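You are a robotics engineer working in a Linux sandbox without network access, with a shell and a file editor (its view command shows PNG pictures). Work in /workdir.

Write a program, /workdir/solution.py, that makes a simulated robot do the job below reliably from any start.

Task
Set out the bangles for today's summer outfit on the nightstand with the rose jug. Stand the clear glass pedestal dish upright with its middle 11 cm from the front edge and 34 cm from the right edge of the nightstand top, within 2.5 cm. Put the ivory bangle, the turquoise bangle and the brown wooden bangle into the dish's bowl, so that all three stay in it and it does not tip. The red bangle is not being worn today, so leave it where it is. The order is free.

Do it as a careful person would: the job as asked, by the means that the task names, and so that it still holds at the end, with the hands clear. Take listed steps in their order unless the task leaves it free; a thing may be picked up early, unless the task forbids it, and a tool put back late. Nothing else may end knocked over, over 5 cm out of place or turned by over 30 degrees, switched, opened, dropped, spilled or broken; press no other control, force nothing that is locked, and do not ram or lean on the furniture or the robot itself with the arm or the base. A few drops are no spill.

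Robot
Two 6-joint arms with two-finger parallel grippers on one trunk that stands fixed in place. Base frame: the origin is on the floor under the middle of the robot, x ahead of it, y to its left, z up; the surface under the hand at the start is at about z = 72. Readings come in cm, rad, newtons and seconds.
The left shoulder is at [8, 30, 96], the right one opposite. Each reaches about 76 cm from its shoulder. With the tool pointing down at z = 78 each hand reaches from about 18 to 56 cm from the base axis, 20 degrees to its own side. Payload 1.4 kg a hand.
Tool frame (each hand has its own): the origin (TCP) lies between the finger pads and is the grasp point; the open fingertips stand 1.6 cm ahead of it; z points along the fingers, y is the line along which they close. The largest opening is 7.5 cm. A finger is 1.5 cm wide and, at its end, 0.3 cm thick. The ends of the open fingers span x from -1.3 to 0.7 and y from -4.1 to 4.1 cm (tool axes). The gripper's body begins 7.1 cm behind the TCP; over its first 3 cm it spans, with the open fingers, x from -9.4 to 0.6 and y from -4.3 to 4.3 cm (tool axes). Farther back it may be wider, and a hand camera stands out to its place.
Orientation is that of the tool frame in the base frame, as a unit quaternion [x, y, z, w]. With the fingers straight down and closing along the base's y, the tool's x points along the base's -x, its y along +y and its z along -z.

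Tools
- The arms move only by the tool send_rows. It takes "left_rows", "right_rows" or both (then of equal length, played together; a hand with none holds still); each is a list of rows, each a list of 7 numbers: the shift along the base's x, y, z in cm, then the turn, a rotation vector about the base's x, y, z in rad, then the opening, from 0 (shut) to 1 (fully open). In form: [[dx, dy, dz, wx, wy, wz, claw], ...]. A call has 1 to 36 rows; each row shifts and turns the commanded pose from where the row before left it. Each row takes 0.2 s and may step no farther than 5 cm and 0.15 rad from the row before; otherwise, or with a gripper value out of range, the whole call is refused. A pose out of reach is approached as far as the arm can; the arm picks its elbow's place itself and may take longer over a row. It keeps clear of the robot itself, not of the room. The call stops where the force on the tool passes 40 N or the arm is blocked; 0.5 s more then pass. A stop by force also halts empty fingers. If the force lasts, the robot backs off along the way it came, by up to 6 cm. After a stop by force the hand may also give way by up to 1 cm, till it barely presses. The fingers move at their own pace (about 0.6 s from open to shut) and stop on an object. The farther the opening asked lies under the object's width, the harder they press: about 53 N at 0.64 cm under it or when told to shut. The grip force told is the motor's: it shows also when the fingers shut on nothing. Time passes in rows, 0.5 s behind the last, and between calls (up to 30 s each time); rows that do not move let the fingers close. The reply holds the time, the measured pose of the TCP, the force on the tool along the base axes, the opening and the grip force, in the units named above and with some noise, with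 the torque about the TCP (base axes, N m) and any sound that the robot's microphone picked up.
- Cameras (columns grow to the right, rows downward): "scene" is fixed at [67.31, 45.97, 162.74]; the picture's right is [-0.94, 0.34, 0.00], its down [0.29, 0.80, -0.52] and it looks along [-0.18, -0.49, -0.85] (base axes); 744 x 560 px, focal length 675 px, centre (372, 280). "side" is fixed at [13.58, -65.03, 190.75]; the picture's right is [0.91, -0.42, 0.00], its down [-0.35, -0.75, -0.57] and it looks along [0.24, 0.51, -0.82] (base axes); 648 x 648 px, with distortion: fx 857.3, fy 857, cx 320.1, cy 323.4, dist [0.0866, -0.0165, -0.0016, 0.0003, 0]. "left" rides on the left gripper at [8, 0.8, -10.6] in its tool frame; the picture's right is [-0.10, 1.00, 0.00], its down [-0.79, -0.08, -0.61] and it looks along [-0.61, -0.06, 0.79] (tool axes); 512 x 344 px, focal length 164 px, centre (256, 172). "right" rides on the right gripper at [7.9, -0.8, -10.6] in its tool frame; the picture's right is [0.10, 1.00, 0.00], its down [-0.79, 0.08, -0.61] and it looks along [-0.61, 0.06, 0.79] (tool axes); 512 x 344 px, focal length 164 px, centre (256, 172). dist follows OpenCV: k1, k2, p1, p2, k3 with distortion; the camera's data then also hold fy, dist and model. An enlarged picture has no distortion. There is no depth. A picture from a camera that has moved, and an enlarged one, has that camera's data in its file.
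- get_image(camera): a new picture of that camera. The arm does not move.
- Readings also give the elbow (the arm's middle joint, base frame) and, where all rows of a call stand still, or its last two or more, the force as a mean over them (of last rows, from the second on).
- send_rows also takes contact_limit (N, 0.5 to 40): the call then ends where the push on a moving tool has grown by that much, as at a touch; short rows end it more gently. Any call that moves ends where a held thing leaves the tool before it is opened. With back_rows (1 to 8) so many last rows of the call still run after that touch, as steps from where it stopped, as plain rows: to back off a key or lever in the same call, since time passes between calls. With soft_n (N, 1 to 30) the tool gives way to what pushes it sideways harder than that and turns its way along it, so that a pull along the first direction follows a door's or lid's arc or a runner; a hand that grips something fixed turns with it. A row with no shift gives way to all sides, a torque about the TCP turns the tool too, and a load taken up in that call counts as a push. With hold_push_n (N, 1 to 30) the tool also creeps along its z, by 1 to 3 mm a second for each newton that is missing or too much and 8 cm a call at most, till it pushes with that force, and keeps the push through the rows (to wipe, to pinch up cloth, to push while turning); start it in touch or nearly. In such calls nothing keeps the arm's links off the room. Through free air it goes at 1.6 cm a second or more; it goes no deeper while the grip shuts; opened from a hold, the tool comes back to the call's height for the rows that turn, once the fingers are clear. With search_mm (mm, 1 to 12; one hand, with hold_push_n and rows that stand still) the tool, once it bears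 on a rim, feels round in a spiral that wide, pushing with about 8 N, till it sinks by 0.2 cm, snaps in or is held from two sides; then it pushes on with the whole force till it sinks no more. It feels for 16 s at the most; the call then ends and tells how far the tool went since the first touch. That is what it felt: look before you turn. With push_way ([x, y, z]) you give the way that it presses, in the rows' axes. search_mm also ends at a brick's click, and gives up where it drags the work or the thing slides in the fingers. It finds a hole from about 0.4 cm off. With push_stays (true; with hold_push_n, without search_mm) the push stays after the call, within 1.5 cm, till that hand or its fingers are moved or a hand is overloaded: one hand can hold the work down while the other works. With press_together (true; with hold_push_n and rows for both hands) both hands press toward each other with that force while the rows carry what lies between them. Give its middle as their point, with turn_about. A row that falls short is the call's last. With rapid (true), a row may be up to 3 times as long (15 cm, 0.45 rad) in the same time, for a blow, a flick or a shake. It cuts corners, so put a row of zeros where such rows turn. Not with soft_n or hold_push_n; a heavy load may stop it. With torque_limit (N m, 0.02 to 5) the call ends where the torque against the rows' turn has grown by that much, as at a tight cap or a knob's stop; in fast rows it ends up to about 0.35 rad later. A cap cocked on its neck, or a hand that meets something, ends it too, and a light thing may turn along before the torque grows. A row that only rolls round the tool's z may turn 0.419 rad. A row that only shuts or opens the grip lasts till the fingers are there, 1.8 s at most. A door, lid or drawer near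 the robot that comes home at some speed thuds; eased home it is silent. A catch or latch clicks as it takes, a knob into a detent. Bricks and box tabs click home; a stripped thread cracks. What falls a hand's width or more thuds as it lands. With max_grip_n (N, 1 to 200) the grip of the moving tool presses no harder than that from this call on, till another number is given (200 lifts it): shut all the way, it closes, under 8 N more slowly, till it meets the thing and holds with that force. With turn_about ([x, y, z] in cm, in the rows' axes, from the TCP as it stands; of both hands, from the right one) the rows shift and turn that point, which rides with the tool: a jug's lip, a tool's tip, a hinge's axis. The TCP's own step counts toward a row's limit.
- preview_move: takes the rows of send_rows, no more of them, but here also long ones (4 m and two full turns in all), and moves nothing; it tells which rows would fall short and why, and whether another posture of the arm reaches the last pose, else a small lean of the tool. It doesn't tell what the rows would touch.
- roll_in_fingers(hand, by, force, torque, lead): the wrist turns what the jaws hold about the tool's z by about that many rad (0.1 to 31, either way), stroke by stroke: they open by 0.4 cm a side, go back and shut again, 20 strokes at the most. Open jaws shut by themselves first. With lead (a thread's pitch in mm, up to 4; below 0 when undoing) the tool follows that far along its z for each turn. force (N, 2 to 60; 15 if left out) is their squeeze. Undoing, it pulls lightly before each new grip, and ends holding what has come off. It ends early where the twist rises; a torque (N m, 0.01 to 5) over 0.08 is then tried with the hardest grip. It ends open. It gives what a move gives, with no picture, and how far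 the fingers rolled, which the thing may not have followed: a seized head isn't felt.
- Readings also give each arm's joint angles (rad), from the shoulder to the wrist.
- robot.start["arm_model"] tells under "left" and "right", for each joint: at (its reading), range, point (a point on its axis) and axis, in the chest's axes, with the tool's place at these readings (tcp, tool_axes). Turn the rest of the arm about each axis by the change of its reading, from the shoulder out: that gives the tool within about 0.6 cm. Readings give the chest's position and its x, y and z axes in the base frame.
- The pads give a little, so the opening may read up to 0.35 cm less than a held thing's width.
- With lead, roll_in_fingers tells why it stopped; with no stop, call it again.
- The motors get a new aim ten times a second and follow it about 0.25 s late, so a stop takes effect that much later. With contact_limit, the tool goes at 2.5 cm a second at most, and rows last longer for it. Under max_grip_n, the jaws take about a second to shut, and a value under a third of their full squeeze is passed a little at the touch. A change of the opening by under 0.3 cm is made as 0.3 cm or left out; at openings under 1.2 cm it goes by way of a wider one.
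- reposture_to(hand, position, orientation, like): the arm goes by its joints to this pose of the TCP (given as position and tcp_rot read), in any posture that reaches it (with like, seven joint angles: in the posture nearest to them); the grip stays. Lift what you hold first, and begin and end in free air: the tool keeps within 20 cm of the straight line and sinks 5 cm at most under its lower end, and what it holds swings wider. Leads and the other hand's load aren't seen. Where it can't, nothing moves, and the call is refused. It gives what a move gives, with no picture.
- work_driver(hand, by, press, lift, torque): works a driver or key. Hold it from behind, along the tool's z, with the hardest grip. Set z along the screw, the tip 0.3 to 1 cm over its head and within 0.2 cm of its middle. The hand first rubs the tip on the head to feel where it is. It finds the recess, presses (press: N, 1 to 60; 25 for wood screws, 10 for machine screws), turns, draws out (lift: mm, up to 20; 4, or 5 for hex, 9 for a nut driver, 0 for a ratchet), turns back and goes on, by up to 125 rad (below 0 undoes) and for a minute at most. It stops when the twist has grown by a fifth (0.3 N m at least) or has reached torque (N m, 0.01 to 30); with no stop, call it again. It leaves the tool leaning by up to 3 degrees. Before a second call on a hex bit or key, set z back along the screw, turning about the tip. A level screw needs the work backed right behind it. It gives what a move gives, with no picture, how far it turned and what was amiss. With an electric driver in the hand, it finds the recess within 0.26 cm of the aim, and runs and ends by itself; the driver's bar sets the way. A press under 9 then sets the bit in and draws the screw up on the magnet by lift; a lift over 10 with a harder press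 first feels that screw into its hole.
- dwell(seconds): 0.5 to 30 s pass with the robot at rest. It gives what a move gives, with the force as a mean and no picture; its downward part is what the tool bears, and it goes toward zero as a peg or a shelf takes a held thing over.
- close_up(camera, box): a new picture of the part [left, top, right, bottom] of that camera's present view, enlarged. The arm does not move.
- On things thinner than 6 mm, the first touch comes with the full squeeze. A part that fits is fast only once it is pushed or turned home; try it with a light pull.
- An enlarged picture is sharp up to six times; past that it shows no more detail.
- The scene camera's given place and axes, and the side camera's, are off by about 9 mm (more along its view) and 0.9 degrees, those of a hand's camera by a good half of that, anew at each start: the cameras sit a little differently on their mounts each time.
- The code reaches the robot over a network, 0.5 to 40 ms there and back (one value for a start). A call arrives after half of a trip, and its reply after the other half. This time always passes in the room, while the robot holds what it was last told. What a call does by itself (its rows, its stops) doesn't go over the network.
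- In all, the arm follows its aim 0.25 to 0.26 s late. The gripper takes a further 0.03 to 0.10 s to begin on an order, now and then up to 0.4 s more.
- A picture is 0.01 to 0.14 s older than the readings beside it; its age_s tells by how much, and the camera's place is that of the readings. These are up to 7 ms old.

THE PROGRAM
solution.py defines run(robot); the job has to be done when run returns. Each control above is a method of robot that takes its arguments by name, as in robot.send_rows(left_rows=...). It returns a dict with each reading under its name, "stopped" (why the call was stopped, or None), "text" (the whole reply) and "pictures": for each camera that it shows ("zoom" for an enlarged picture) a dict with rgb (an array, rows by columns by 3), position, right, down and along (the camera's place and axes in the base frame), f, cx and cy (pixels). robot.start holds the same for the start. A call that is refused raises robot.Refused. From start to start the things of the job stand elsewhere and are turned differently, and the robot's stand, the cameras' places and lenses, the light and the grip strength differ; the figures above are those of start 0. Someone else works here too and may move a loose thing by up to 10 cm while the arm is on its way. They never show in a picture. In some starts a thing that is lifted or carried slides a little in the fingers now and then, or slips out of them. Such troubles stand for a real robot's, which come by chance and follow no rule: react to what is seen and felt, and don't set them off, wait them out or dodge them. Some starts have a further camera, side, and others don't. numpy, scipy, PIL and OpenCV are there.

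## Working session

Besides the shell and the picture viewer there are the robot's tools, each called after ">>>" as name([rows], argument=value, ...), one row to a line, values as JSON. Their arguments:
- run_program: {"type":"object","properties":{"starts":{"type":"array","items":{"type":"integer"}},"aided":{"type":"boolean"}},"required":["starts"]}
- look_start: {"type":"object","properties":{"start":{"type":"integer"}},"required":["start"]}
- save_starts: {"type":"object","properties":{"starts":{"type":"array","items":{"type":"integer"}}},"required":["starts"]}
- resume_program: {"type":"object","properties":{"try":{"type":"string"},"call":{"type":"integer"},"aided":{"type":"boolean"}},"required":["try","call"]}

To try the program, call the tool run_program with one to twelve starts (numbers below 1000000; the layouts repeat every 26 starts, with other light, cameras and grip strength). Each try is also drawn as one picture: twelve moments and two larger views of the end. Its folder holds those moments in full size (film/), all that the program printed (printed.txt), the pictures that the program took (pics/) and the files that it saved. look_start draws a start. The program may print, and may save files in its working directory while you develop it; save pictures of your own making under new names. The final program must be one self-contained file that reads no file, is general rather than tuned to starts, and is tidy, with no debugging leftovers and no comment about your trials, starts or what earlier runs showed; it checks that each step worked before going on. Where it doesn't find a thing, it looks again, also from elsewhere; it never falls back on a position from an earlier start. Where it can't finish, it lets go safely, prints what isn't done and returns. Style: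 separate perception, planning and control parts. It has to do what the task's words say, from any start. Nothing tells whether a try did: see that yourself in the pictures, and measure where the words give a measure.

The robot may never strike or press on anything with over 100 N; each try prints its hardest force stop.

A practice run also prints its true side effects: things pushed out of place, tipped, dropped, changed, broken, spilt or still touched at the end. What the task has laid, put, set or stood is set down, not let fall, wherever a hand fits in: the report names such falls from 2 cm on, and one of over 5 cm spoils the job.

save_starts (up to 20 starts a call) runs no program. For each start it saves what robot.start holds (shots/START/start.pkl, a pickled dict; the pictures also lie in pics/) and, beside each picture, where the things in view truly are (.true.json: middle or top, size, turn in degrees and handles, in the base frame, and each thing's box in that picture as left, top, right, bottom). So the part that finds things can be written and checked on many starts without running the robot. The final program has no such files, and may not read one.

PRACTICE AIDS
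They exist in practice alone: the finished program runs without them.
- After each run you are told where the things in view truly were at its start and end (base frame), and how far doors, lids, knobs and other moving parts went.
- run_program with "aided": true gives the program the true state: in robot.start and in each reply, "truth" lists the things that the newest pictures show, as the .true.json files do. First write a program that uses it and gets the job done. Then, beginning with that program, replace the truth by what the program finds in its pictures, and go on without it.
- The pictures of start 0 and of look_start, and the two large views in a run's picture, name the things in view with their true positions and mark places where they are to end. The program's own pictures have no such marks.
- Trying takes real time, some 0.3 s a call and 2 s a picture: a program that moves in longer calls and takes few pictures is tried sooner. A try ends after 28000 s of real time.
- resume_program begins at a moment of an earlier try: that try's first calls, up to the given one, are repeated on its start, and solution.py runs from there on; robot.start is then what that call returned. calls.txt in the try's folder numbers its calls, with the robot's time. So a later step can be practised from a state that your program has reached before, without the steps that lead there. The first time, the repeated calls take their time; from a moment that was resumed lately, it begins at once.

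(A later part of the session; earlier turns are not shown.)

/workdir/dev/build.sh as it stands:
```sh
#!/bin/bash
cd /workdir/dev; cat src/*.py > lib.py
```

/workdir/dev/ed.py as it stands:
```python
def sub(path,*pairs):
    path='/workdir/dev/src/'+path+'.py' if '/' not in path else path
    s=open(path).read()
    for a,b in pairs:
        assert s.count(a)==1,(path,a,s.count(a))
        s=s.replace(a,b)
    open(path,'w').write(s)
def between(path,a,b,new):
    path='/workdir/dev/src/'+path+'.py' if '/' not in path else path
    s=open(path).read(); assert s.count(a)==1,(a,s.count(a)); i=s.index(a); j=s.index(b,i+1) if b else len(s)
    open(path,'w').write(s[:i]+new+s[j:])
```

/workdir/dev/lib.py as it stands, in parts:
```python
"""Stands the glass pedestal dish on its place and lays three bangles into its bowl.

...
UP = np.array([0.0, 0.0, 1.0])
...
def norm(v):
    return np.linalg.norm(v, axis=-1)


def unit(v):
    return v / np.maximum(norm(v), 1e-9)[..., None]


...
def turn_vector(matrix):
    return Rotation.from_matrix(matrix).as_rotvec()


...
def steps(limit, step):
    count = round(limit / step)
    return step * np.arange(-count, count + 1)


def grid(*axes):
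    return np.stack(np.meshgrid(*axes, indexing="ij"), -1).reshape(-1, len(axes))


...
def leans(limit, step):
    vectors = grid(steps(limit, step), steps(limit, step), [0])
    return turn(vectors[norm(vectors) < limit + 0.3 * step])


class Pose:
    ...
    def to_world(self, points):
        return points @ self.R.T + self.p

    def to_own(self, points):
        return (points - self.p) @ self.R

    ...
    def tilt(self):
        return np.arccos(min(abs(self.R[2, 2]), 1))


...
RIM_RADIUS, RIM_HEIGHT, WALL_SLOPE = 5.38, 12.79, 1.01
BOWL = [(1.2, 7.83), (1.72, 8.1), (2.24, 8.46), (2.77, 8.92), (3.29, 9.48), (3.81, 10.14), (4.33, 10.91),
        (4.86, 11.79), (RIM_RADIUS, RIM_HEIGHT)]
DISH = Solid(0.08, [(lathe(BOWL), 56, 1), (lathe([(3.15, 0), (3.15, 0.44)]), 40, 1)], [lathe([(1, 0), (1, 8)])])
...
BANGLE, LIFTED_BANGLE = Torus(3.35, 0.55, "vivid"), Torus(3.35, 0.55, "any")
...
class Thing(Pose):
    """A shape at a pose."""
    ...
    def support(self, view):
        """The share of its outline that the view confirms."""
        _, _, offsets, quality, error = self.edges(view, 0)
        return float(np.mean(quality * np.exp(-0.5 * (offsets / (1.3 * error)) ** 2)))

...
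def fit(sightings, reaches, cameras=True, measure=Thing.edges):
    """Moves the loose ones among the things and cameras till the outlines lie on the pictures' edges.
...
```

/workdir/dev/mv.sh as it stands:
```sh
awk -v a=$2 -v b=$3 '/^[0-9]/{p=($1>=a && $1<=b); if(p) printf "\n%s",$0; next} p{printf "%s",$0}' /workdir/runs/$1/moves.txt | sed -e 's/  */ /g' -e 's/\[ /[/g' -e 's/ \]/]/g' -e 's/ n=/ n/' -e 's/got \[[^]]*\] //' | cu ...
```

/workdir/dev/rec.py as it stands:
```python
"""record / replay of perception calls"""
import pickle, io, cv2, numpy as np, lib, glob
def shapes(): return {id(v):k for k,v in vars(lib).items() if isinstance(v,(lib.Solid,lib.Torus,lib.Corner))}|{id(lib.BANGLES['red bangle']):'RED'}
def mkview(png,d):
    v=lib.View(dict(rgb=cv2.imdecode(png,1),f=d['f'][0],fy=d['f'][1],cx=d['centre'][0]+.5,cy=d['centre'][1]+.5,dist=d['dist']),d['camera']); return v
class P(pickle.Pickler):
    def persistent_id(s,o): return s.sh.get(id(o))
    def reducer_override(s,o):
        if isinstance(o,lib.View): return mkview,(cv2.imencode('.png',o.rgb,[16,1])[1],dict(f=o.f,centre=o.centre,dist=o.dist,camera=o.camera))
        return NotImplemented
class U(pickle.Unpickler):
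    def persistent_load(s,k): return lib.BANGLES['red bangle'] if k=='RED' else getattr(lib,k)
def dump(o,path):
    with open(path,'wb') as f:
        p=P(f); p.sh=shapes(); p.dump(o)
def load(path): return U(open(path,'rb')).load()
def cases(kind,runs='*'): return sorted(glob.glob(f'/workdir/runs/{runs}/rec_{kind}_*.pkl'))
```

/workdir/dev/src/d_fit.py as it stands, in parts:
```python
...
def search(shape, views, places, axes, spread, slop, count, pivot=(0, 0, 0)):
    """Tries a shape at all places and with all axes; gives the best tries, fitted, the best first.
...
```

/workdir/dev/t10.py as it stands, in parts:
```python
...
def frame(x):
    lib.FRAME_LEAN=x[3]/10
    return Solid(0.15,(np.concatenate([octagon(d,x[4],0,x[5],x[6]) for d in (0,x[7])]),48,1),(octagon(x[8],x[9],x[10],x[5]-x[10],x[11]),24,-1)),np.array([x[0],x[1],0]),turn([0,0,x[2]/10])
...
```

View /workdir/runs/027_start142/sheet.jpg

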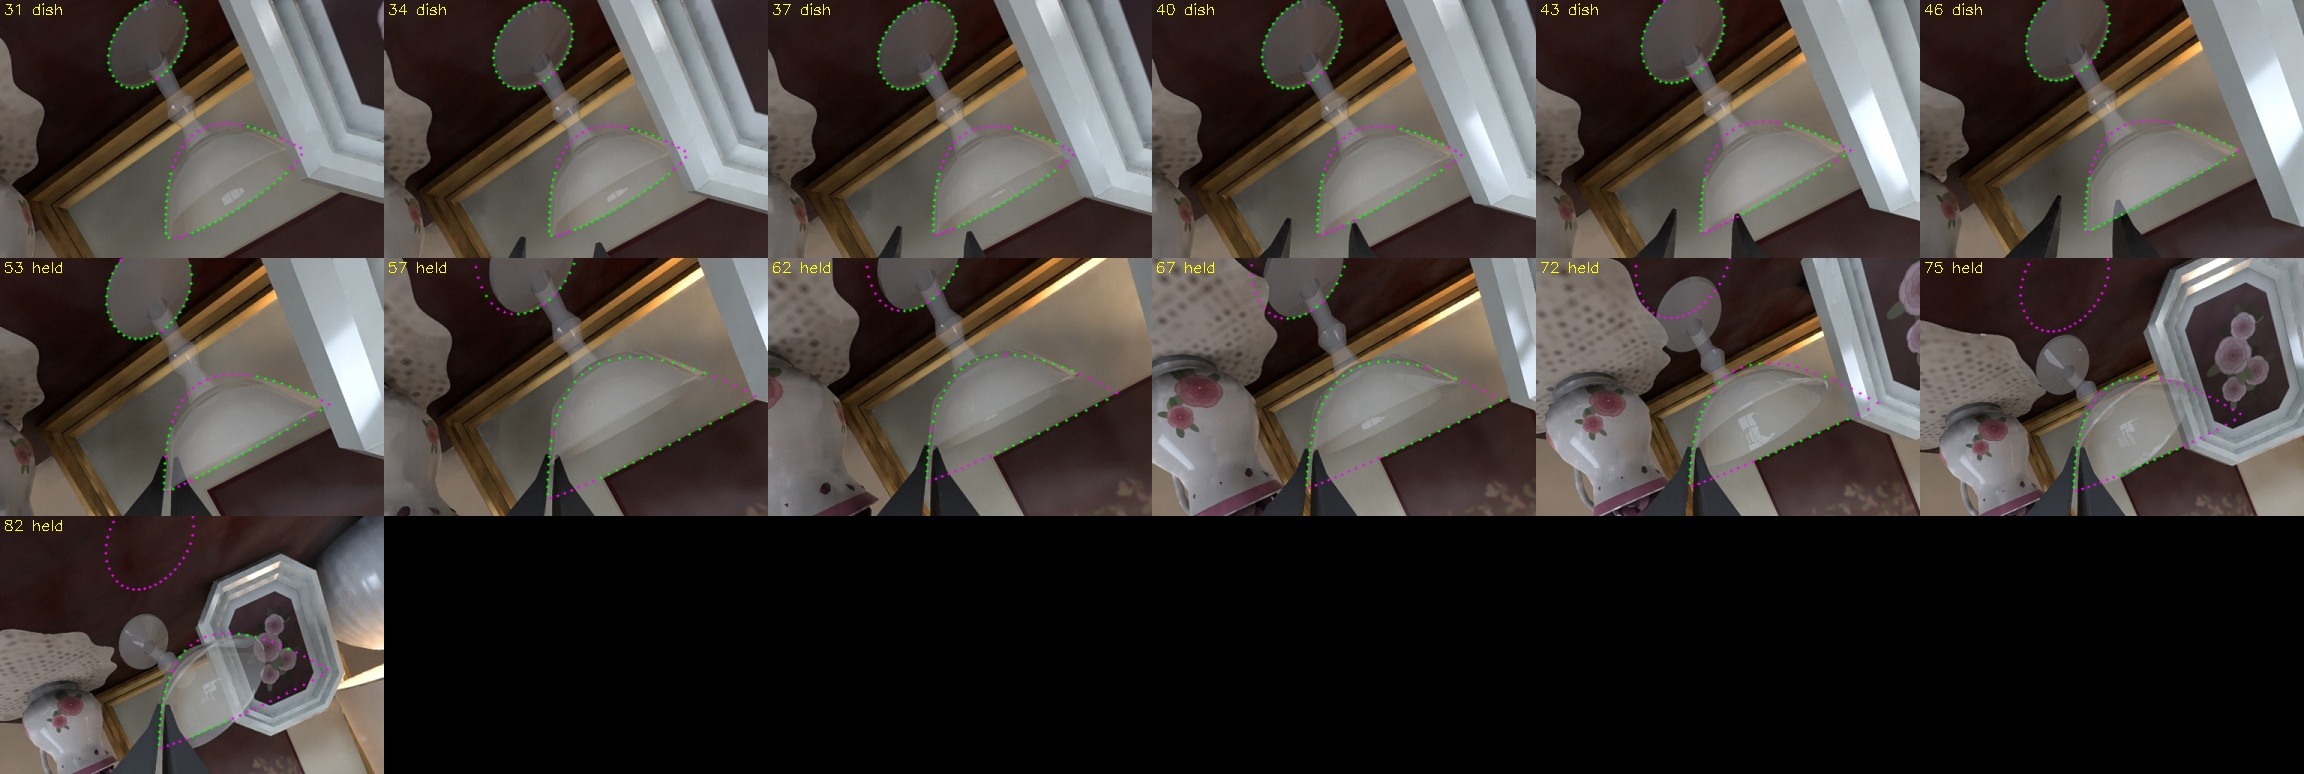

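```bash
cd /workdir/dev && ./mv.sh 027_start142 47 68 | cut -c1-190; grep -h "gap" ../runs/02[2-7]_*/log.txt | grep "pinched.*78\.\|pinched.*79\.\|pinched.*80\." | grep -o "gap [0-9.]*" | sort | uniq -c | tr '\n' ' '; cat > h8.py <<'E'
# how the gap changes while the dish is held, and how the held pose changes
import glob,re,numpy as np,pickle,os
for d in sorted(glob.glob('/workdir/runs/0[12]*_start*')):
    if not os.path.exists(d+'/moves.txt'): continue
    seq=[]
    for l in open(d+'/moves.txt'):
        m=re.search(r'^(\d+) .*gap ([\d.]+) \(\[(.*?)\], (\d+)\)',l)
        if not m: continue
        g=float(m[2]); z=float(m[3].split(',')[2])
        if g<0.75 and 77<z<81: seq.append((int(m[1]),g,z,int(m[4])))
        elif seq:
            a=np.array(seq); 
            if len(a)>4 and (np.ptp(a[1:,1])>0.06 or a[:,3].max()>6): print(d[14:],int(a[0,0]),'gaps',[x for i,x in enumerate(a[:,1]) if i==0 or abs(x-a[i-1,1])>0.025][:8].__repr__().replace('np.float64',''),'tilt',a[:,3].max())
            seq=[]
E
echo; python h8.py
```

```text
47 n1 cmd [0. 0. 0.] [0. 0. 0.] at [65.59 -5.9 84.11] F [-4. -2.2 2.2] gap 0.48 ([67.6, -1.3, 78.6], 3) short [-0.09 -0.07 -0.1] [-0. 0. -0.1]
48 n1 cmd [0. 0. 0.] [0. 0. 0.] at [65.59 -5.9 84.12] F [-4.8 -1.3 1.1] gap 0.48 ([67.6, -1.3, 78.6], 3) short [0. 0. -0.01] [0. 0. 0.]
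49 n4 cmd [0.19 0.08 2.65] [0.4 -1.1 0.] at [65.28 -6.1 84.28] F [-0.7 0.4 -3.3] gap 0.48 ([67.1, -1.5, 78.5], 2) short [0.31 0.2 1.24] [0.6 -1. -0.1]
50 n4 cmd [0.32 0.22 1.26] [0.9 -0.9 -0.3] at [65.07 -6.11 84.34] F [-6.1 -2.3 -3.2] gap 0.48 ([66.8, -1.7, 78.5], 1) short [0.52 0.21 1.18] [0.9 -2.1 0.2]
51 n4 cmd [0.37 0.13 0.84] [0.6 -2.1 0.4] at [65.35 -6.1 85.04] F [9. 3. -4.] gap 0.48 ([67.1, -1.6, 79.1], 2) short [0.24 0.2 0.48] [0.8 -1. -0.2]
52 n2 cmd [0.25 0.22 0.5] [1.1 -1. -0.5] at [65.58 -5.82 85.43] F [9.1 3.4 -4.] gap 0.48 ([67.5, -1.4, 79.6], 2) short [0.01 -0.08 0.09] [0. 0. -0.1]
54 n5 cmd [-1.14 -2.32 -0.18] [-0.5 3.6 1.8] at [64.78 -7.94 86.32] F [2.1 0.1 -4.1] gap 0.34 ([66.7, -2.2, 79.2], 4) short [-0.12 -0.1 -0.83] [-0.7 0.8 0.2]
55 n3 cmd [0.04 -0.05 -1.49] [-0.8 1.2 0.2] at [64.65 -8.08 85.89] F [-3.3 -1.1 -0.8] gap 0.34 ([66.4, -2.6, 78.6], 3) short [0.01 0.04 -0.4] [-0.1 0. -0.]
58 n6 cmd [-1.27 -2.5 0.14] [-0.4 -3.6 2.] at [63.72 -10.09 85.58] F [5.2 2.4 -2.8] gap 0.34 ([65.7, -4.3, 78.5], 2) short [-0.37 -0.5 -0.42] [-1.2 1.2 -0.]
59 n3 cmd [-0.52 -0.7 -0.66] [-1.7 1.8 -0.5] at [63.58 -10.48 85.56] F [8.4 4.4 -2.6] gap 0.34 ([65.6, -4.7, 78.6], 2) short [-0.23 -0.11 -0.4] [-0.3 0.9 -0.2]
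60 n2 cmd [-0.43 -0.15 -1.55] [-0.3 2. -0.4] at [63.57 -10.54 85.44] F [-1.5 0.3 0.8] gap 0.34 ([65.6, -4.7, 78.6], 3) short [-0.22 -0.05 -0.28] [-0.4 0.7 0.]
63 n8 cmd [-3.87 -1.06 1.13] [-2. -0.3 2.5] at [59.71 -11.98 85.64] F [4.4 1. -2.5] gap 0.31 ([62.0, -6.5, 78.5], 1) short [-0.37 0.13 -0.38] [-0.2 0.4 0.4]
64 n2 cmd [-0.48 0.47 -0.38] [-0.2 0.4 0.7] at [59.62 -11.74 85.61] F [4.8 1.5 -0.2] gap 0.31 ([62.0, -6.5, 78.5], 1) short [-0.28 -0.11 -0.35] [-0.2 0.9 0.1]
65 n2 cmd [-0.49 -0.17 -0.58] [-0.4 1.6 0.1] at [59.4 -11.81 85.58] F [-0.1 -0.5 0.8] gap 0.31 ([61.9, -6.5, 78.5], 2) short [-0.06 -0.04 -0.32] [0.1 0.5 -0.1]
68 n7 cmd [-3.55 0.31 -0.21] [-1. 0.8 1.3] at [56.08 -11.85 85.5] F [2.6 -0.6 -1.1] gap 0.29 ([60.2, -7.0, 78.9], 11) short [-0.5 0.42 -0.35] [-0. 0.8 1.]

      3 gap 0.36       2 gap 0.37       1 gap 0.38       2 gap 0.39       3 gap 0.4       1 gap 0.41       5 gap 0.42       6 gap 0.44       2 gap 0.46       3 gap 0.47       6 gap 0.48       3 gap 0.49       1 gap 0.52       1 gap 0.58 
013_start15 48 gaps [(0.35), (0.0)] tilt 3.0
013_start17 53 gaps [(0.42)] tilt 7.0
013_start7 52 gaps [(0.42), (0.0)] tilt 4.0
015_start15 115 gaps [(0.42), (0.35)] tilt 2.0
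015_start9 55 gaps [(0.35), (0.28)] tilt 5.0
016_start13 56 gaps [(0.45)] tilt 7.0
017_start7 47 gaps [(0.42), (0.34)] tilt 4.0
019_start103 55 gaps [(0.34), (0.29)] tilt 3.0
021_start107 47 gaps [(0.37), (0.0)] tilt 6.0
021_start107 94 gaps [(0.44), (0.0)] tilt 2.0
023_start114 47 gaps [(0.48), (0.32), (0.36)] tilt 5.0
024_start20 47 gaps [(0.41), (0.3)] tilt 5.0
024_start21 50 gaps [(0.39), (0.35), (0.28)] tilt 3.0
025_start20 56 gaps [(0.48), (0.41)] tilt 2.0
025_start46 53 gaps [(0.58), (0.49), (0.46)] tilt 3.0
026_start117 47 gaps [(0.47), (0.0)] tilt 3.0
027_start142 47 gaps [(0.48), (0.34), (0.31)] tilt 38.0
```

```bash
cd /workdir/dev && cat > h9.py <<'E'
# true slides of held things: change of the thing's middle in the read tool frame between two calls
import glob,re,numpy as np,pickle,os
from scipy.spatial.transform import Rotation
np.set_printoptions(precision=1,suppress=True,linewidth=200)
tot={'dish':[0,0],'ring':[0,0]}
for d in sorted(glob.glob('/workdir/runs/0[12]*_start*')):
    if not os.path.exists(d+'/moves.txt') or not os.path.exists(d+'/rows.pkl') or d[14:17]<'016': continue
    R={r['n']:r for r in pickle.load(open(d+'/rows.pkl','rb'))}; prev=None; k=0
    for l in open(d+'/moves.txt'):
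        m=re.search(r'^(\d+) ([\d.]+) .*gap ([\d.]+) \(\[(.*?)\], (\d+)\)',l)
        if not m: continue
        n=int(m[1]); g=float(m[3]); c=np.array(m[4].split(','),float); r=R.get(n)
        if r is None or r['rows'][-1][6]>0: prev=None; k=0; continue
        A=Rotation.from_quat(r['quat']).as_matrix(); own=(c-r['p'])@A; kind='dish' if 77<c[2]<81 and g<0.75 else 'ring'; k+=1
        if prev is None: t0=float(m[2])
        else:
            tot[kind][0]+=1; tot[kind][1]+=float(m[2])-prev[4]; w=A@(own-prev[0])
            if g>0.1 and (abs(g-prev[1])>0.035 or (w[2]<-0.6)): print(d[14:],n,kind,'call',k,'t %.0f'%(float(m[2])-t0),'gap',prev[1],g,'world',w,'tilt',prev[2],m[5],'z',prev[3],c[2])
        prev=(own,g,m[5],c[2],float(m[2]))
print(tot)
E
python h9.py
```

```text
016_start6 186 ring call 6 t 11 gap 1.0 0.96 world [-0.2  0.1  0.2] tilt 1 2 z 87.6 87.8
017_start20 146 ring call 3 t 2 gap 1.04 1.0 world [-0.1 -0.  -0.2] tilt 0 1 z 72.5 74.1
017_start42 68 dish call 11 t 19 gap 0.37 0.32 world [ 0.4  0.  -0.3] tilt 0 4 z 79.5 79.4
017_start7 69 dish call 14 t 21 gap 0.42 0.34 world [ 0.7 -0.4 -0.4] tilt 1 4 z 80.1 78.9
019_start103 66 dish call 13 t 19 gap 0.34 0.29 world [ 0.  -0.2 -0.1] tilt 0 2 z 79.8 79.5
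022_start104 175 dish call 16 t 27 gap 0.47 0.43 world [-0.1 -0.1 -0.1] tilt 1 2 z 79.2 79.1
022_start107 116 ring call 3 t 2 gap 1.04 1.0 world [-0.1  0.  -0.1] tilt 0 1 z 72.5 74.4
023_start108 230 ring call 5 t 8 gap 0.99 0.95 world [ 0.   0.7 -0.1] tilt 0 1 z 74.9 88.6
023_start109 229 ring call 5 t 8 gap 0.96 0.92 world [-0.   0.5 -0.1] tilt 1 1 z 74.7 89.0
023_start111 177 ring call 3 t 2 gap 1.05 1.01 world [-0.1  0.  -0.2] tilt 0 1 z 72.5 73.8
023_start112 173 ring call 3 t 2 gap 1.02 0.98 world [ 0.   0.1 -0.1] tilt 0 1 z 72.5 74.1
023_start113 222 ring call 3 t 2 gap 0.92 0.88 world [-0.1  0.  -0.4] tilt 1 5 z 72.6 74.0
023_start114 57 dish call 8 t 9 gap 0.48 0.32 world [-0.3  1.1 -1.4] tilt 0 5 z 79.9 78.7
023_start114 60 dish call 9 t 12 gap 0.32 0.36 world [-0.1  0.   0. ] tilt 5 2 z 78.7 79.2
023_start114 174 ring call 5 t 7 gap 0.96 0.92 world [ 0.   0.  -0.2] tilt 1 4 z 75.0 87.2
024_start20 77 dish call 18 t 27 gap 0.41 0.3 world [ 0.6  0.2 -0.5] tilt 2 4 z 78.9 78.6
024_start20 186 ring call 3 t 2 gap 1.04 1.0 world [-0.1 -0.  -0.1] tilt 0 1 z 72.5 74.2
024_start21 56 dish call 6 t 7 gap 0.39 0.35 world [-0.   0.2  0.2] tilt 2 2 z 79.5 80.0
024_start21 65 dish call 9 t 13 gap 0.35 0.28 world [-0.1 -0.1 -0.1] tilt 2 2 z 80.0 79.7
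025_start20 69 dish call 14 t 21 gap 0.48 0.41 world [ 0.3 -0.1  0. ] tilt 0 2 z 80.4 80.0
025_start20 123 ring call 3 t 2 gap 1.04 1.0 world [-0.1  0.1 -0.2] tilt 0 1 z 72.5 74.3
025_start21 121 ring call 3 t 2 gap 1.06 1.01 world [-0.1  0.  -0.2] tilt 0 0 z 72.5 74.2
025_start3 174 ring call 2 t 1 gap 1.0 0.96 world [-0.1  0.  -0. ] tilt 0 0 z 72.5 72.5
025_start46 60 dish call 7 t 8 gap 0.58 0.49 world [ 0.3  0.7 -0.7] tilt 1 2 z 79.6 78.9
026_start118 114 ring call 3 t 2 gap 0.99 0.95 world [ 0.   0.  -0.1] tilt 0 1 z 72.5 74.3
026_start118 208 ring call 3 t 3 gap 0.99 0.95 world [ 0.  -0.  -0.1] tilt 1 1 z 72.6 74.6
026_start120 118 ring call 5 t 7 gap 0.95 0.91 world [ 0.1 -0.1 -0.2] tilt 1 5 z 75.1 87.4
026_start142 349 ring call 7 t 12 gap 0.98 0.94 world [-0.3  0.3 -0.5] tilt 1 12 z 88.6 85.8
026_start72 218 ring call 3 t 2 gap 0.94 0.9 world [-0.2  0.1 -0.2] tilt 0 4 z 72.5 74.3
027_start121 244 ring call 3 t 2 gap 0.94 0.9 world [-0.1 -0.  -0.2] tilt 0 3 z 72.5 74.2
027_start122 124 ring call 6 t 10 gap 0.93 0.89 world [ 0.  -0.1 -0.2] tilt 1 1 z 87.7 87.9
027_start122 175 ring call 7 t 6 gap 1.0 0.96 world [-0.  -0.1  0. ] tilt 1 0 z 75.2 74.9
027_start123 128 ring call 3 t 2 gap 1.06 1.02 world [-0.1 -0.1 -0. ] tilt 0 1 z 72.5 74.4
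027_start142 54 dish call 7 t 8 gap 0.48 0.34 world [ 0.3  1.2 -1.3] tilt 2 4 z 79.6 79.2
{'dish': [1194, 1696.000000000004], 'ring': [1505, 2662.8999999999924]}
```

```bash
cd /workdir/dev && cat > h10.py <<'E'
import rec, lib, numpy as np, sys, glob
from lib import *
np.set_printoptions(precision=2,suppress=True,linewidth=200)
rows=[]
for d in sorted(glob.glob('/workdir/runs/02[2-7]_*')):
    first=True
    for f in sorted(glob.glob(d+'/rec_held_*')):
        if int(f[-7:-4])>190: break
        r=rec.load(f); t,v=r['args']
        if t.shape is not DISH: continue
        tip=t.to_own(np.array([0,0,1.6])); y=t.R[1]; rad=norm(tip[:2])
        off=(rad-np.interp(tip[2],*np.array(BOWL)[:,::-1].T))*np.sin(WALL_SLOPE)
        aside=np.cross(unit(y*[1,1,0]),tip*[1,1,0])[2]; depth=(RIM_HEIGHT-tip[2])/np.sin(WALL_SLOPE); slope=np.degrees(np.arccos(abs(y[2])))
        rows.append((off,aside,depth,slope,r['gap']))
        if any(k in f for k in ('027_start142','023_start114')) or abs(aside)>0.75 or depth<1.2 or depth>2.7: print(f[14:-4],np.array(rows[-1]))
rows=np.array(rows); print(len(rows)); print(np.percentile(rows,[1,10,50,90,99],axis=0))
E
python h10.py
```

```text
022_start105/rec_held_070 [-0.18 -0.93  1.68 59.53  0.48]
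022_start105/rec_held_073 [-0.19 -0.96  1.67 59.66  0.48]
022_start105/rec_held_077 [-0.16 -0.89  1.69 59.54  0.48]
022_start105/rec_held_080 [-0.17 -0.94  1.68 59.58  0.48]
022_start105/rec_held_083 [-0.17 -0.82  1.71 59.39  0.48]
022_start106/rec_held_055 [-0.21 -0.97  1.78 59.04  0.42]
022_start106/rec_held_058 [-0.21 -0.93  1.79 58.93  0.42]
022_start106/rec_held_061 [-0.21 -0.94  1.79 58.88  0.42]
022_start106/rec_held_064 [-0.19 -0.91  1.81 58.78  0.42]
022_start106/rec_held_067 [-0.19 -0.84  1.82 58.73  0.42]
022_start106/rec_held_070 [-0.14 -0.84  1.86 58.47  0.42]
023_start108/rec_held_056 [-0.22 -0.89  2.01 58.9   0.44]
023_start108/rec_held_059 [-0.2  -0.94  2.02 58.86  0.44]
023_start108/rec_held_062 [-0.19 -0.96  2.02 58.81  0.44]
023_start108/rec_held_065 [-0.19 -0.96  2.02 58.77  0.44]
023_start108/rec_held_069 [-0.2  -0.94  2.03 58.74  0.44]
023_start108/rec_held_072 [-0.2  -0.9   2.03 58.74  0.44]
023_start109/rec_held_055 [-0.18 -0.97  1.86 58.9   0.4 ]
023_start109/rec_held_058 [-0.23 -0.79  1.88 58.99  0.4 ]
023_start109/rec_held_061 [-0.22 -0.77  1.91 58.88  0.4 ]
023_start109/rec_held_064 [-0.19 -0.77  1.92 58.77  0.4 ]
023_start109/rec_held_070 [-0.18 -0.81  1.96 58.72  0.4 ]
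023_start112/rec_held_060 [-0.21 -0.79  1.87 58.6   0.47]
023_start112/rec_held_063 [-0.19 -0.8   1.89 58.64  0.47]
023_start112/rec_held_066 [-0.19 -0.8   1.9  58.61  0.47]
023_start112/rec_held_069 [-0.19 -0.79  1.92 58.6   0.47]
023_start112/rec_held_072 [-0.15 -0.78  1.96 58.41  0.47]
023_start113/rec_held_071 [-0.15 -0.81  2.07 58.32  0.42]
023_start114/rec_held_052 [-0.39 -0.33  1.73 57.64  0.48]
023_start114/rec_held_056 [-0.21 -0.87  1.92 58.69  0.48]
023_start114/rec_held_059 [-0.2  -0.88  1.93 58.75  0.32]
023_start114/rec_held_062 [-0.17 -0.61  0.23 57.87  0.36]
023_start114/rec_held_066 [-0.12 -0.54  0.24 57.36  0.36]
023_start114/rec_held_070 [-0.1  -0.42  0.25 57.16  0.36]
023_start114/rec_held_075 [-0.02 -0.36  0.32 56.64  0.36]
024_start15/rec_held_056 [-0.12 -1.15  1.6  60.89  0.36]
024_start15/rec_held_059 [-0.18 -0.93  1.65 60.91  0.36]
024_start15/rec_held_062 [-0.17 -0.94  1.67 60.8   0.36]
024_start15/rec_held_065 [-0.15 -0.93  1.69 60.67  0.36]
024_start15/rec_held_068 [-0.15 -0.87  1.71 60.53  0.36]
024_start15/rec_held_071 [-0.13 -0.87  1.72 60.44  0.36]
024_start23/rec_held_064 [-0.18 -0.76  1.93 58.59  0.46]
024_start23/rec_held_067 [-0.15 -0.77  1.94 58.4   0.46]
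024_start23/rec_held_070 [-0.17 -0.76  1.93 58.47  0.46]
024_start3/rec_held_087 [-0.21 -0.87  1.78 59.48  0.52]
024_start3/rec_held_090 [-0.16 -0.89  1.79 59.14  0.52]
024_start3/rec_held_093 [-0.21 -0.81  1.77 59.3   0.52]
024_start3/rec_held_096 [-0.17 -0.79  1.82 59.11  0.52]
024_start3/rec_held_099 [-0.17 -0.94  1.82 59.19  0.52]
024_start3/rec_held_102 [-0.17 -0.95  1.82 59.21  0.52]
024_start5/rec_held_056 [-0.17 -0.83  1.95 59.61  0.4 ]
024_start5/rec_held_059 [-0.18 -0.87  1.94 59.65  0.4 ]
024_start5/rec_held_063 [-0.17 -0.82  1.95 59.51  0.4 ]
024_start5/rec_held_066 [-0.12 -0.79  1.95 59.25  0.4 ]
024_start5/rec_held_069 [-0.19 -0.78  1.92 59.51  0.4 ]
024_start5/rec_held_072 [-0.14 -0.79  1.94 59.26  0.4 ]
025_start15/rec_held_055 [-0.21 -0.87  1.82 59.09  0.38]
025_start15/rec_held_058 [-0.2  -0.91  1.81 59.04  0.38]
025_start15/rec_held_061 [-0.19 -0.94  1.81 59.01  0.38]
025_start15/rec_held_064 [-0.16 -0.89  1.85 58.81  0.38]
025_start15/rec_held_067 [-0.19 -0.82  1.86 58.8   0.38]
025_start15/rec_held_070 [-0.19 -0.89  1.84 58.89  0.38]
025_start15/rec_held_073 [-0.15 -0.9   1.85 58.76  0.38]
025_start20/rec_held_058 [-0.17 -1.    1.81 60.44  0.48]
025_start20/rec_held_062 [-0.17 -0.99  1.82 60.31  0.48]
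025_start20/rec_held_065 [-0.17 -1.    1.82 60.56  0.48]
025_start20/rec_held_068 [-0.16 -0.97  1.83 60.47  0.48]
025_start20/rec_held_071 [-0.17 -0.95  1.82 60.4   0.41]
025_start20/rec_held_074 [-0.15 -0.82  1.79 61.24  0.41]
025_start20/rec_held_077 [-0.13 -0.86  1.77 61.21  0.41]
025_start3/rec_held_075 [-0.18 -0.75  1.84 58.49  0.44]
025_start46/rec_held_063 [-0.08 -1.29  2.6  59.    0.49]
025_start46/rec_held_078 [-0.12 -0.6   1.07 58.37  0.46]
025_start46/rec_held_081 [-0.11 -0.58  1.06 58.41  0.46]
026_start117/rec_held_059 [-0.23 -0.8   1.87 58.65  0.48]
026_start117/rec_held_062 [-0.23 -0.81  1.87 58.69  0.48]
026_start118/rec_held_059 [-0.24 -0.75  1.78 58.69  0.49]
026_start118/rec_held_062 [-0.24 -0.76  1.77 58.7   0.49]
026_start119/rec_held_077 [-0.15 -0.8   1.72 58.47  0.36]
026_start119/rec_held_080 [-0.16 -0.75  1.73 58.45  0.36]
026_start119/rec_held_083 [-0.12 -0.78  1.76 58.27  0.36]
026_start120/rec_held_059 [-0.22 -0.85  1.89 59.05  0.49]
026_start120/rec_held_062 [-0.22 -0.88  1.88 59.13  0.49]
026_start120/rec_held_065 [-0.2  -0.82  1.92 58.94  0.49]
026_start120/rec_held_068 [-0.21 -0.84  1.93 58.97  0.49]
026_start120/rec_held_071 [-0.22 -0.87  1.93 59.06  0.49]
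026_start142/rec_held_059 [-0.25 -0.84  1.92 58.67  0.48]
026_start142/rec_held_063 [-0.24 -0.86  1.93 58.67  0.48]
026_start142/rec_held_067 [-0.24 -0.87  1.94 58.63  0.48]
026_start142/rec_held_071 [-0.24 -0.85  1.94 58.6   0.48]
026_start142/rec_held_074 [-0.23 -0.85  1.97 58.47  0.48]
026_start142/rec_held_080 [-0.17 -0.82  2.04 58.21  0.48]
027_start120/rec_held_059 [-0.1  -0.96  2.3  62.62  0.44]
027_start120/rec_held_063 [-0.06 -1.    2.61 63.06  0.44]
027_start120/rec_held_069 [-0.13 -1.01  1.92 62.28  0.44]
027_start120/rec_held_072 [-0.1  -0.98  1.96 62.05  0.44]
027_start120/rec_held_075 [-0.13 -0.97  1.95 62.13  0.44]
027_start120/rec_held_078 [-0.11 -0.99  1.96 62.01  0.44]
027_start120/rec_held_081 [-0.13 -0.96  1.95 62.1   0.44]
027_start121/rec_held_063 [-0.19 -0.96  1.99 59.09  0.47]
027_start121/rec_held_067 [-0.21 -0.93  1.97 59.21  0.47]
027_start121/rec_held_070 [-0.2  -0.92  1.97 59.13  0.47]
027_start121/rec_held_073 [-0.19 -0.93  1.98 59.06  0.47]
027_start121/rec_held_076 [-0.22 -0.87  1.99 59.13  0.47]
027_start121/rec_held_080 [-0.2  -0.92  1.99 59.08  0.47]
027_start122/rec_held_057 [-0.19 -1.03  1.91 58.93  0.44]
027_start122/rec_held_060 [-0.2  -1.04  1.9  58.94  0.44]
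027_start122/rec_held_063 [-0.19 -1.01  1.91 58.86  0.44]
027_start122/rec_held_066 [-0.16 -0.97  1.94 58.68  0.44]
027_start122/rec_held_069 [-0.17 -0.95  1.94 58.67  0.44]
027_start122/rec_held_072 [-0.2  -0.98  1.93 58.81  0.44]
027_start123/rec_held_066 [-0.2  -0.76  1.89 59.09  0.49]
027_start123/rec_held_069 [-0.2  -0.79  1.89 59.01  0.49]
027_start123/rec_held_078 [-0.16 -0.77  1.93 58.71  0.49]
027_start123/rec_held_081 [-0.18 -0.8   1.9  58.83  0.49]
027_start123/rec_held_084 [-0.17 -0.78  1.93 58.85  0.49]
027_start124/rec_held_059 [-0.11 -1.06  1.9  61.03  0.4 ]
027_start124/rec_held_062 [-0.16 -0.83  1.94 61.    0.4 ]
027_start124/rec_held_065 [-0.16 -0.83  1.96 60.92  0.4 ]
027_start124/rec_held_068 [-0.12 -0.84  1.98 60.77  0.4 ]
027_start124/rec_held_071 [-0.15 -0.81  2.   60.76  0.4 ]
027_start124/rec_held_074 [-0.13 -0.86  2.   60.71  0.4 ]
027_start124/rec_held_077 [-0.11 -0.84  2.03 60.59  0.4 ]
027_start142/rec_held_053 [-0.32 -0.09  1.78 57.82  0.48]
027_start142/rec_held_057 [-0.26 -0.84  1.91 58.78  0.34]
027_start142/rec_held_062 [ 0.48 -2.85  2.3  58.43  0.34]
027_start142/rec_held_067 [ 0.32 -2.4   2.04 60.11  0.31]
027_start142/rec_held_072 [ 0.38 -2.42  2.31 61.27  0.29]
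027_start142/rec_held_075 [ 0.3  -2.18  2.29 61.43  0.29]
027_start142/rec_held_082 [-0.   -1.12  2.58 60.41  0.29]
275
[[-0.5  -2.23  0.3  57.14  0.29]
 [-0.3  -0.96  1.7  57.72  0.36]
 [-0.19 -0.7   1.91 58.78  0.43]
 [-0.12 -0.09  2.11 60.94  0.49]
 [ 0.3   0.24  2.38 62.17  0.52]]
```

```bash
cd /workdir/dev && cp lib.py lib_old.py && python - <<'E'
from ed import *
between('d_fit','def find_held',None,'''GRIP = np.array([0, 0, 1.0])  # the middle of a pinch, in the tool's frame
# How far a held thing can slide between the pads: downward, and along its rim.
SLIDES = {DISH: (np.arange(0, 2.1, 0.25), steps(0.6, 0.3)), LIFTED_BANGLE: (steps(1.2, 0.3), steps(1.2, 0.3))}


def find_held(thing, view):
    """A held thing as it now sits in the fingers. It and the view's camera are in the tool's frame.

    A ring that is tipped the other way looks much the same, so a larger turn needs clearer evidence.
    """
    same = Thing(thing.shape, thing.p, thing.R, [0.1] * 3 + [0.03] * 3)
    fit([(same, view)], (0.3, 0.2, 0.2))
    merits, pivot = {same: same.support(view)}, thing.to_own(GRIP)
    down, across = unit(-thing.R[:, 2] * [1, 0, 1]), [0, 1, 0]
    places = GRIP + grid(*SLIDES[thing.shape], steps(0.3, 0.3)) @ [down, np.cross(down, across), across]
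    for axes in (thing.R @ leans(limit, 0.12) for limit in (0.12, 0.6)):
        for slid in search(thing.shape, [view], places, axes, [0.5] * 3 + [0.1] * 3, 0.2, 3, pivot):
            if norm(slid.to_world(pivot) - places).min() < 0.4:
                merits[slid] = slid.support(view) / (1.15 + 0.75 * norm(turn_vector(slid.R @ same.R.T)))
    return max(merits, key=merits.get)


''')
E
./build.sh && python -c "import lib, dbg" && awk 'length>120' lib.py; cat > h11.py <<'E'
# chained replay of the dish's held looks, against the truth
import rec, lib, numpy as np, sys, glob
from lib import *
np.set_printoptions(precision=2,suppress=True,linewidth=200)
rows=[]
for d in sorted(sum((glob.glob('/workdir/runs/'+g) for g in sys.argv[2:]),[]))[int(sys.argv[1])::2]:
    cur=None; last=0; seq=[]
    for f in sorted(glob.glob(d+'/rec_held_*')):
        n=int(f[-7:-4])
        if n>200: break
        r=rec.load(f); t,v=r['args']
        if t.shape is not DISH: continue
        fresh=n-last>15; last=n
        cur=find_held(t if fresh else cur,v)
        if fresh: first=cur; g0=r['gap']
        T=r['truth']['glass pedestal dish']; w=r['tool']@cur; e=w.to_world(6.4*UP)-T['centre']
        slide=norm(cur.to_world(first.to_own(GRIP))-GRIP); lean=np.degrees(np.arccos(min(1,cur.R[:,2]@first.R[:,2])))
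        rows.append((norm(e[:2]),e[2],np.degrees(w.tilt())-T['tilt'],cur.support(v),slide,lean,g0-r['gap']))
        if norm(e[:2])>1.3 or abs(e[2])>0.5 or abs(rows[-1][2])>5 or slide>0.45 or lean>5 or g0-r['gap']>0.06 or rows[-1][3]<0.35: print(f[14:-4].replace('rec_held_',''),np.array(rows[-1]),flush=True)
print(len(rows)); print(np.percentile(rows,[1,10,50,90,99],axis=0))
E
echo "xy z tilt support slide lean dgap"; (python h11.py 0 '02[2-7]_*' '019_*' '017_*' > o1.txt & python h11.py 1 '02[2-7]_*' '019_*' '017_*' > o2.txt; wait); cat o1.txt o2.txt
```

```text
xy z tilt support slide lean dgap
017_start42/055 [ 1.22 -0.56  1.35  0.4   0.15  0.68  0.  ]
017_start42/058 [ 1.17 -0.56 -0.1   0.36  0.14  0.67  0.  ]
017_start42/061 [ 1.29 -0.71  0.69  0.38  0.08  0.5   0.  ]
017_start42/064 [ 1.11 -0.81  0.96  0.34  0.11  0.43  0.  ]
017_start42/067 [ 1.11 -0.71  1.4   0.39  0.14  0.79  0.  ]
017_start42/072 [ 1.26 -0.38 -2.06  0.36  0.62  2.36  0.05]
019_start103/074 [ 0.1   0.41 -1.27  0.54  0.14  2.68  0.07]
023_start113/056 [0.8  0.17 0.37 0.58 0.88 4.01 0.  ]
023_start113/059 [0.71 0.16 1.13 0.56 0.9  4.15 0.  ]
023_start113/062 [ 0.69 -0.02  0.01  0.5   0.89  4.07  0.  ]
023_start113/065 [ 0.67 -0.04 -0.43  0.47  0.89  4.07  0.  ]
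023_start113/068 [ 0.6  -0.01 -0.44  0.61  0.91  4.07  0.  ]
023_start113/071 [ 0.56  0.09 -0.38  0.56  0.97  4.27  0.  ]
024_start20/063 [ 0.51 -0.17  0.25  0.44  0.59  2.65  0.  ]
024_start20/066 [ 0.75 -0.33  0.27  0.46  0.59  2.76  0.  ]
024_start20/069 [ 0.43 -0.06 -0.54  0.52  0.55  2.59  0.  ]
024_start20/072 [ 0.26  0.17 -0.76  0.51  0.61  2.79  0.  ]
025_start46/063 [ 0.37 -0.15 -0.04  0.43  0.72  0.8   0.09]
025_start46/067 [0.59 0.36 1.73 0.38 0.78 0.41 0.12]
025_start46/070 [ 0.6   0.29 -1.44  0.4   0.77  0.5   0.12]
025_start46/074 [ 0.56 -0.03 -1.27  0.51  0.9   0.37  0.12]
025_start46/078 [ 0.61  0.   -1.66  0.49  0.92  0.41  0.12]
025_start46/081 [ 0.4   0.15 -1.29  0.41  0.95  0.54  0.12]
026_start120/056 [0.43 0.05 0.83 0.59 0.5  2.08 0.  ]
026_start120/059 [0.44 0.05 0.59 0.54 0.52 2.17 0.  ]
026_start120/062 [ 0.53 -0.12 -0.02  0.48  0.46  1.84  0.  ]
026_start120/065 [ 0.44 -0.12  0.55  0.53  0.47  1.8   0.  ]
026_start120/068 [ 0.54 -0.16  0.21  0.58  0.49  1.86  0.  ]
026_start120/071 [ 0.43 -0.09 -0.2   0.55  0.5   1.95  0.  ]
027_start142/057 [0.16 0.17 1.28 0.5  1.71 4.94 0.14]
027_start142/062 [ 0.14  0.26 -1.38  0.46  1.78  5.07  0.14]
027_start142/067 [ 0.17  0.19 -1.61  0.47  1.96  3.73  0.17]
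027_start142/072 [ 0.14 -0.01 -1.17  0.65  2.13  9.3   0.19]
027_start142/075 [ 0.22 -0.3   2.42  0.63  2.22 28.4   0.19]
027_start142/082 [ 0.1  -0.2   0.53  0.67  2.6  33.88  0.19]
173
[[ 0.06 -0.71 -2.35  0.36  0.    0.    0.  ]
 [ 0.15 -0.22 -1.38  0.45  0.    0.    0.  ]
 [ 0.35 -0.   -0.28  0.55  0.08  0.37  0.  ]
 [ 0.79  0.18  0.74  0.67  0.7   2.55  0.02]
 [ 1.23  0.36  1.49  0.7   2.15 14.65  0.19]]
017_start7/071 [ 0.12  0.09 -1.81  0.59  0.33  2.19  0.08]
017_start7/074 [ 0.02  0.14 -0.83  0.57  0.26  3.04  0.08]
023_start114/059 [ 0.48  0.26 -2.54  0.44  1.79  3.21  0.16]
023_start114/062 [ 0.37 -0.14 -0.34  0.41  1.73  4.87  0.12]
023_start114/066 [ 0.35 -0.15 -0.61  0.43  1.74  5.45  0.12]
023_start114/070 [ 0.4  -0.12 -0.03  0.47  1.73  5.9   0.12]
023_start114/075 [ 0.29  0.05 -0.7   0.41  1.71  5.96  0.12]
024_start21/067 [ 0.37 -0.02 -0.31  0.53  0.12  1.1   0.11]
024_start21/070 [ 0.41  0.13 -1.03  0.72  0.6   2.16  0.11]
024_start21/073 [ 0.36  0.16 -1.75  0.69  0.58  1.79  0.11]
025_start20/053 [ 0.64  0.04 -1.18  0.32  0.    0.    0.  ]
025_start20/058 [ 1.31 -0.16  4.18  0.37  0.03  0.37  0.  ]
025_start20/062 [0.5  0.   1.49 0.49 0.97 3.96 0.  ]
025_start20/065 [ 0.55 -0.06  1.35  0.51  0.96  4.04  0.  ]
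025_start20/068 [ 0.69 -0.17  0.83  0.49  1.11  4.68  0.  ]
025_start20/071 [ 0.57 -0.05 -1.59  0.52  1.09  5.54  0.07]
025_start20/074 [ 0.36  0.16 -0.55  0.54  1.15  5.98  0.07]
025_start20/077 [ 0.34  0.13 -0.98  0.51  1.19  6.32  0.07]
026_start119/068 [ 0.96 -0.21 -0.44  0.57  0.54  2.79  0.  ]
026_start119/071 [ 0.97 -0.2  -0.35  0.54  0.52  2.61  0.  ]
026_start119/074 [ 0.39 -0.01 -0.43  0.5   0.59  3.    0.  ]
026_start119/077 [ 0.32 -0.01 -0.8   0.53  0.56  2.79  0.  ]
026_start119/080 [ 0.36 -0.04 -0.03  0.6   0.58  2.82  0.  ]
026_start119/083 [ 0.26  0.03 -0.62  0.57  0.63  2.92  0.  ]
027_start120/055 [1.3  0.08 1.71 0.3  0.   0.   0.  ]
027_start120/059 [ 1.46 -0.28  1.61  0.31  0.35  2.17  0.  ]
027_start120/063 [ 1.49 -0.1  -3.52  0.42  0.37  2.32  0.  ]
027_start120/069 [ 1.33 -0.23  2.59  0.38  0.47  2.91  0.  ]
027_start120/072 [ 1.34 -0.22  3.82  0.36  0.52  3.13  0.  ]
027_start120/075 [ 1.22 -0.23  2.34  0.45  0.6   3.36  0.  ]
027_start120/078 [ 1.25 -0.2   2.51  0.42  0.57  3.13  0.  ]
027_start120/081 [ 1.04 -0.24  2.93  0.47  0.76  3.88  0.  ]
027_start124/059 [1.34 0.38 8.58 0.41 0.19 1.07 0.  ]
027_start124/062 [ 1.33 -0.15  4.5   0.42  0.44  2.64  0.  ]
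027_start124/065 [ 1.3  -0.22  4.59  0.38  0.47  3.01  0.  ]
027_start124/068 [ 1.3  -0.26  5.29  0.36  0.44  3.06  0.  ]
027_start124/071 [ 1.35 -0.25  3.83  0.42  0.51  3.19  0.  ]
027_start124/074 [ 1.1  -0.15  1.8   0.44  0.56  3.43  0.  ]
027_start124/077 [ 1.12 -0.06  2.03  0.43  0.55  3.33  0.  ]
165
[[ 0.04 -0.25 -2.7   0.32  0.    0.    0.  ]
 [ 0.13 -0.15 -1.22  0.41  0.    0.    0.  ]
 [ 0.34  0.   -0.29  0.53  0.07  0.36  0.  ]
 [ 1.07  0.18  1.49  0.63  0.58  3.13  0.02]
 [ 1.39  0.39  4.84  0.71  1.74  5.97  0.12]]
```

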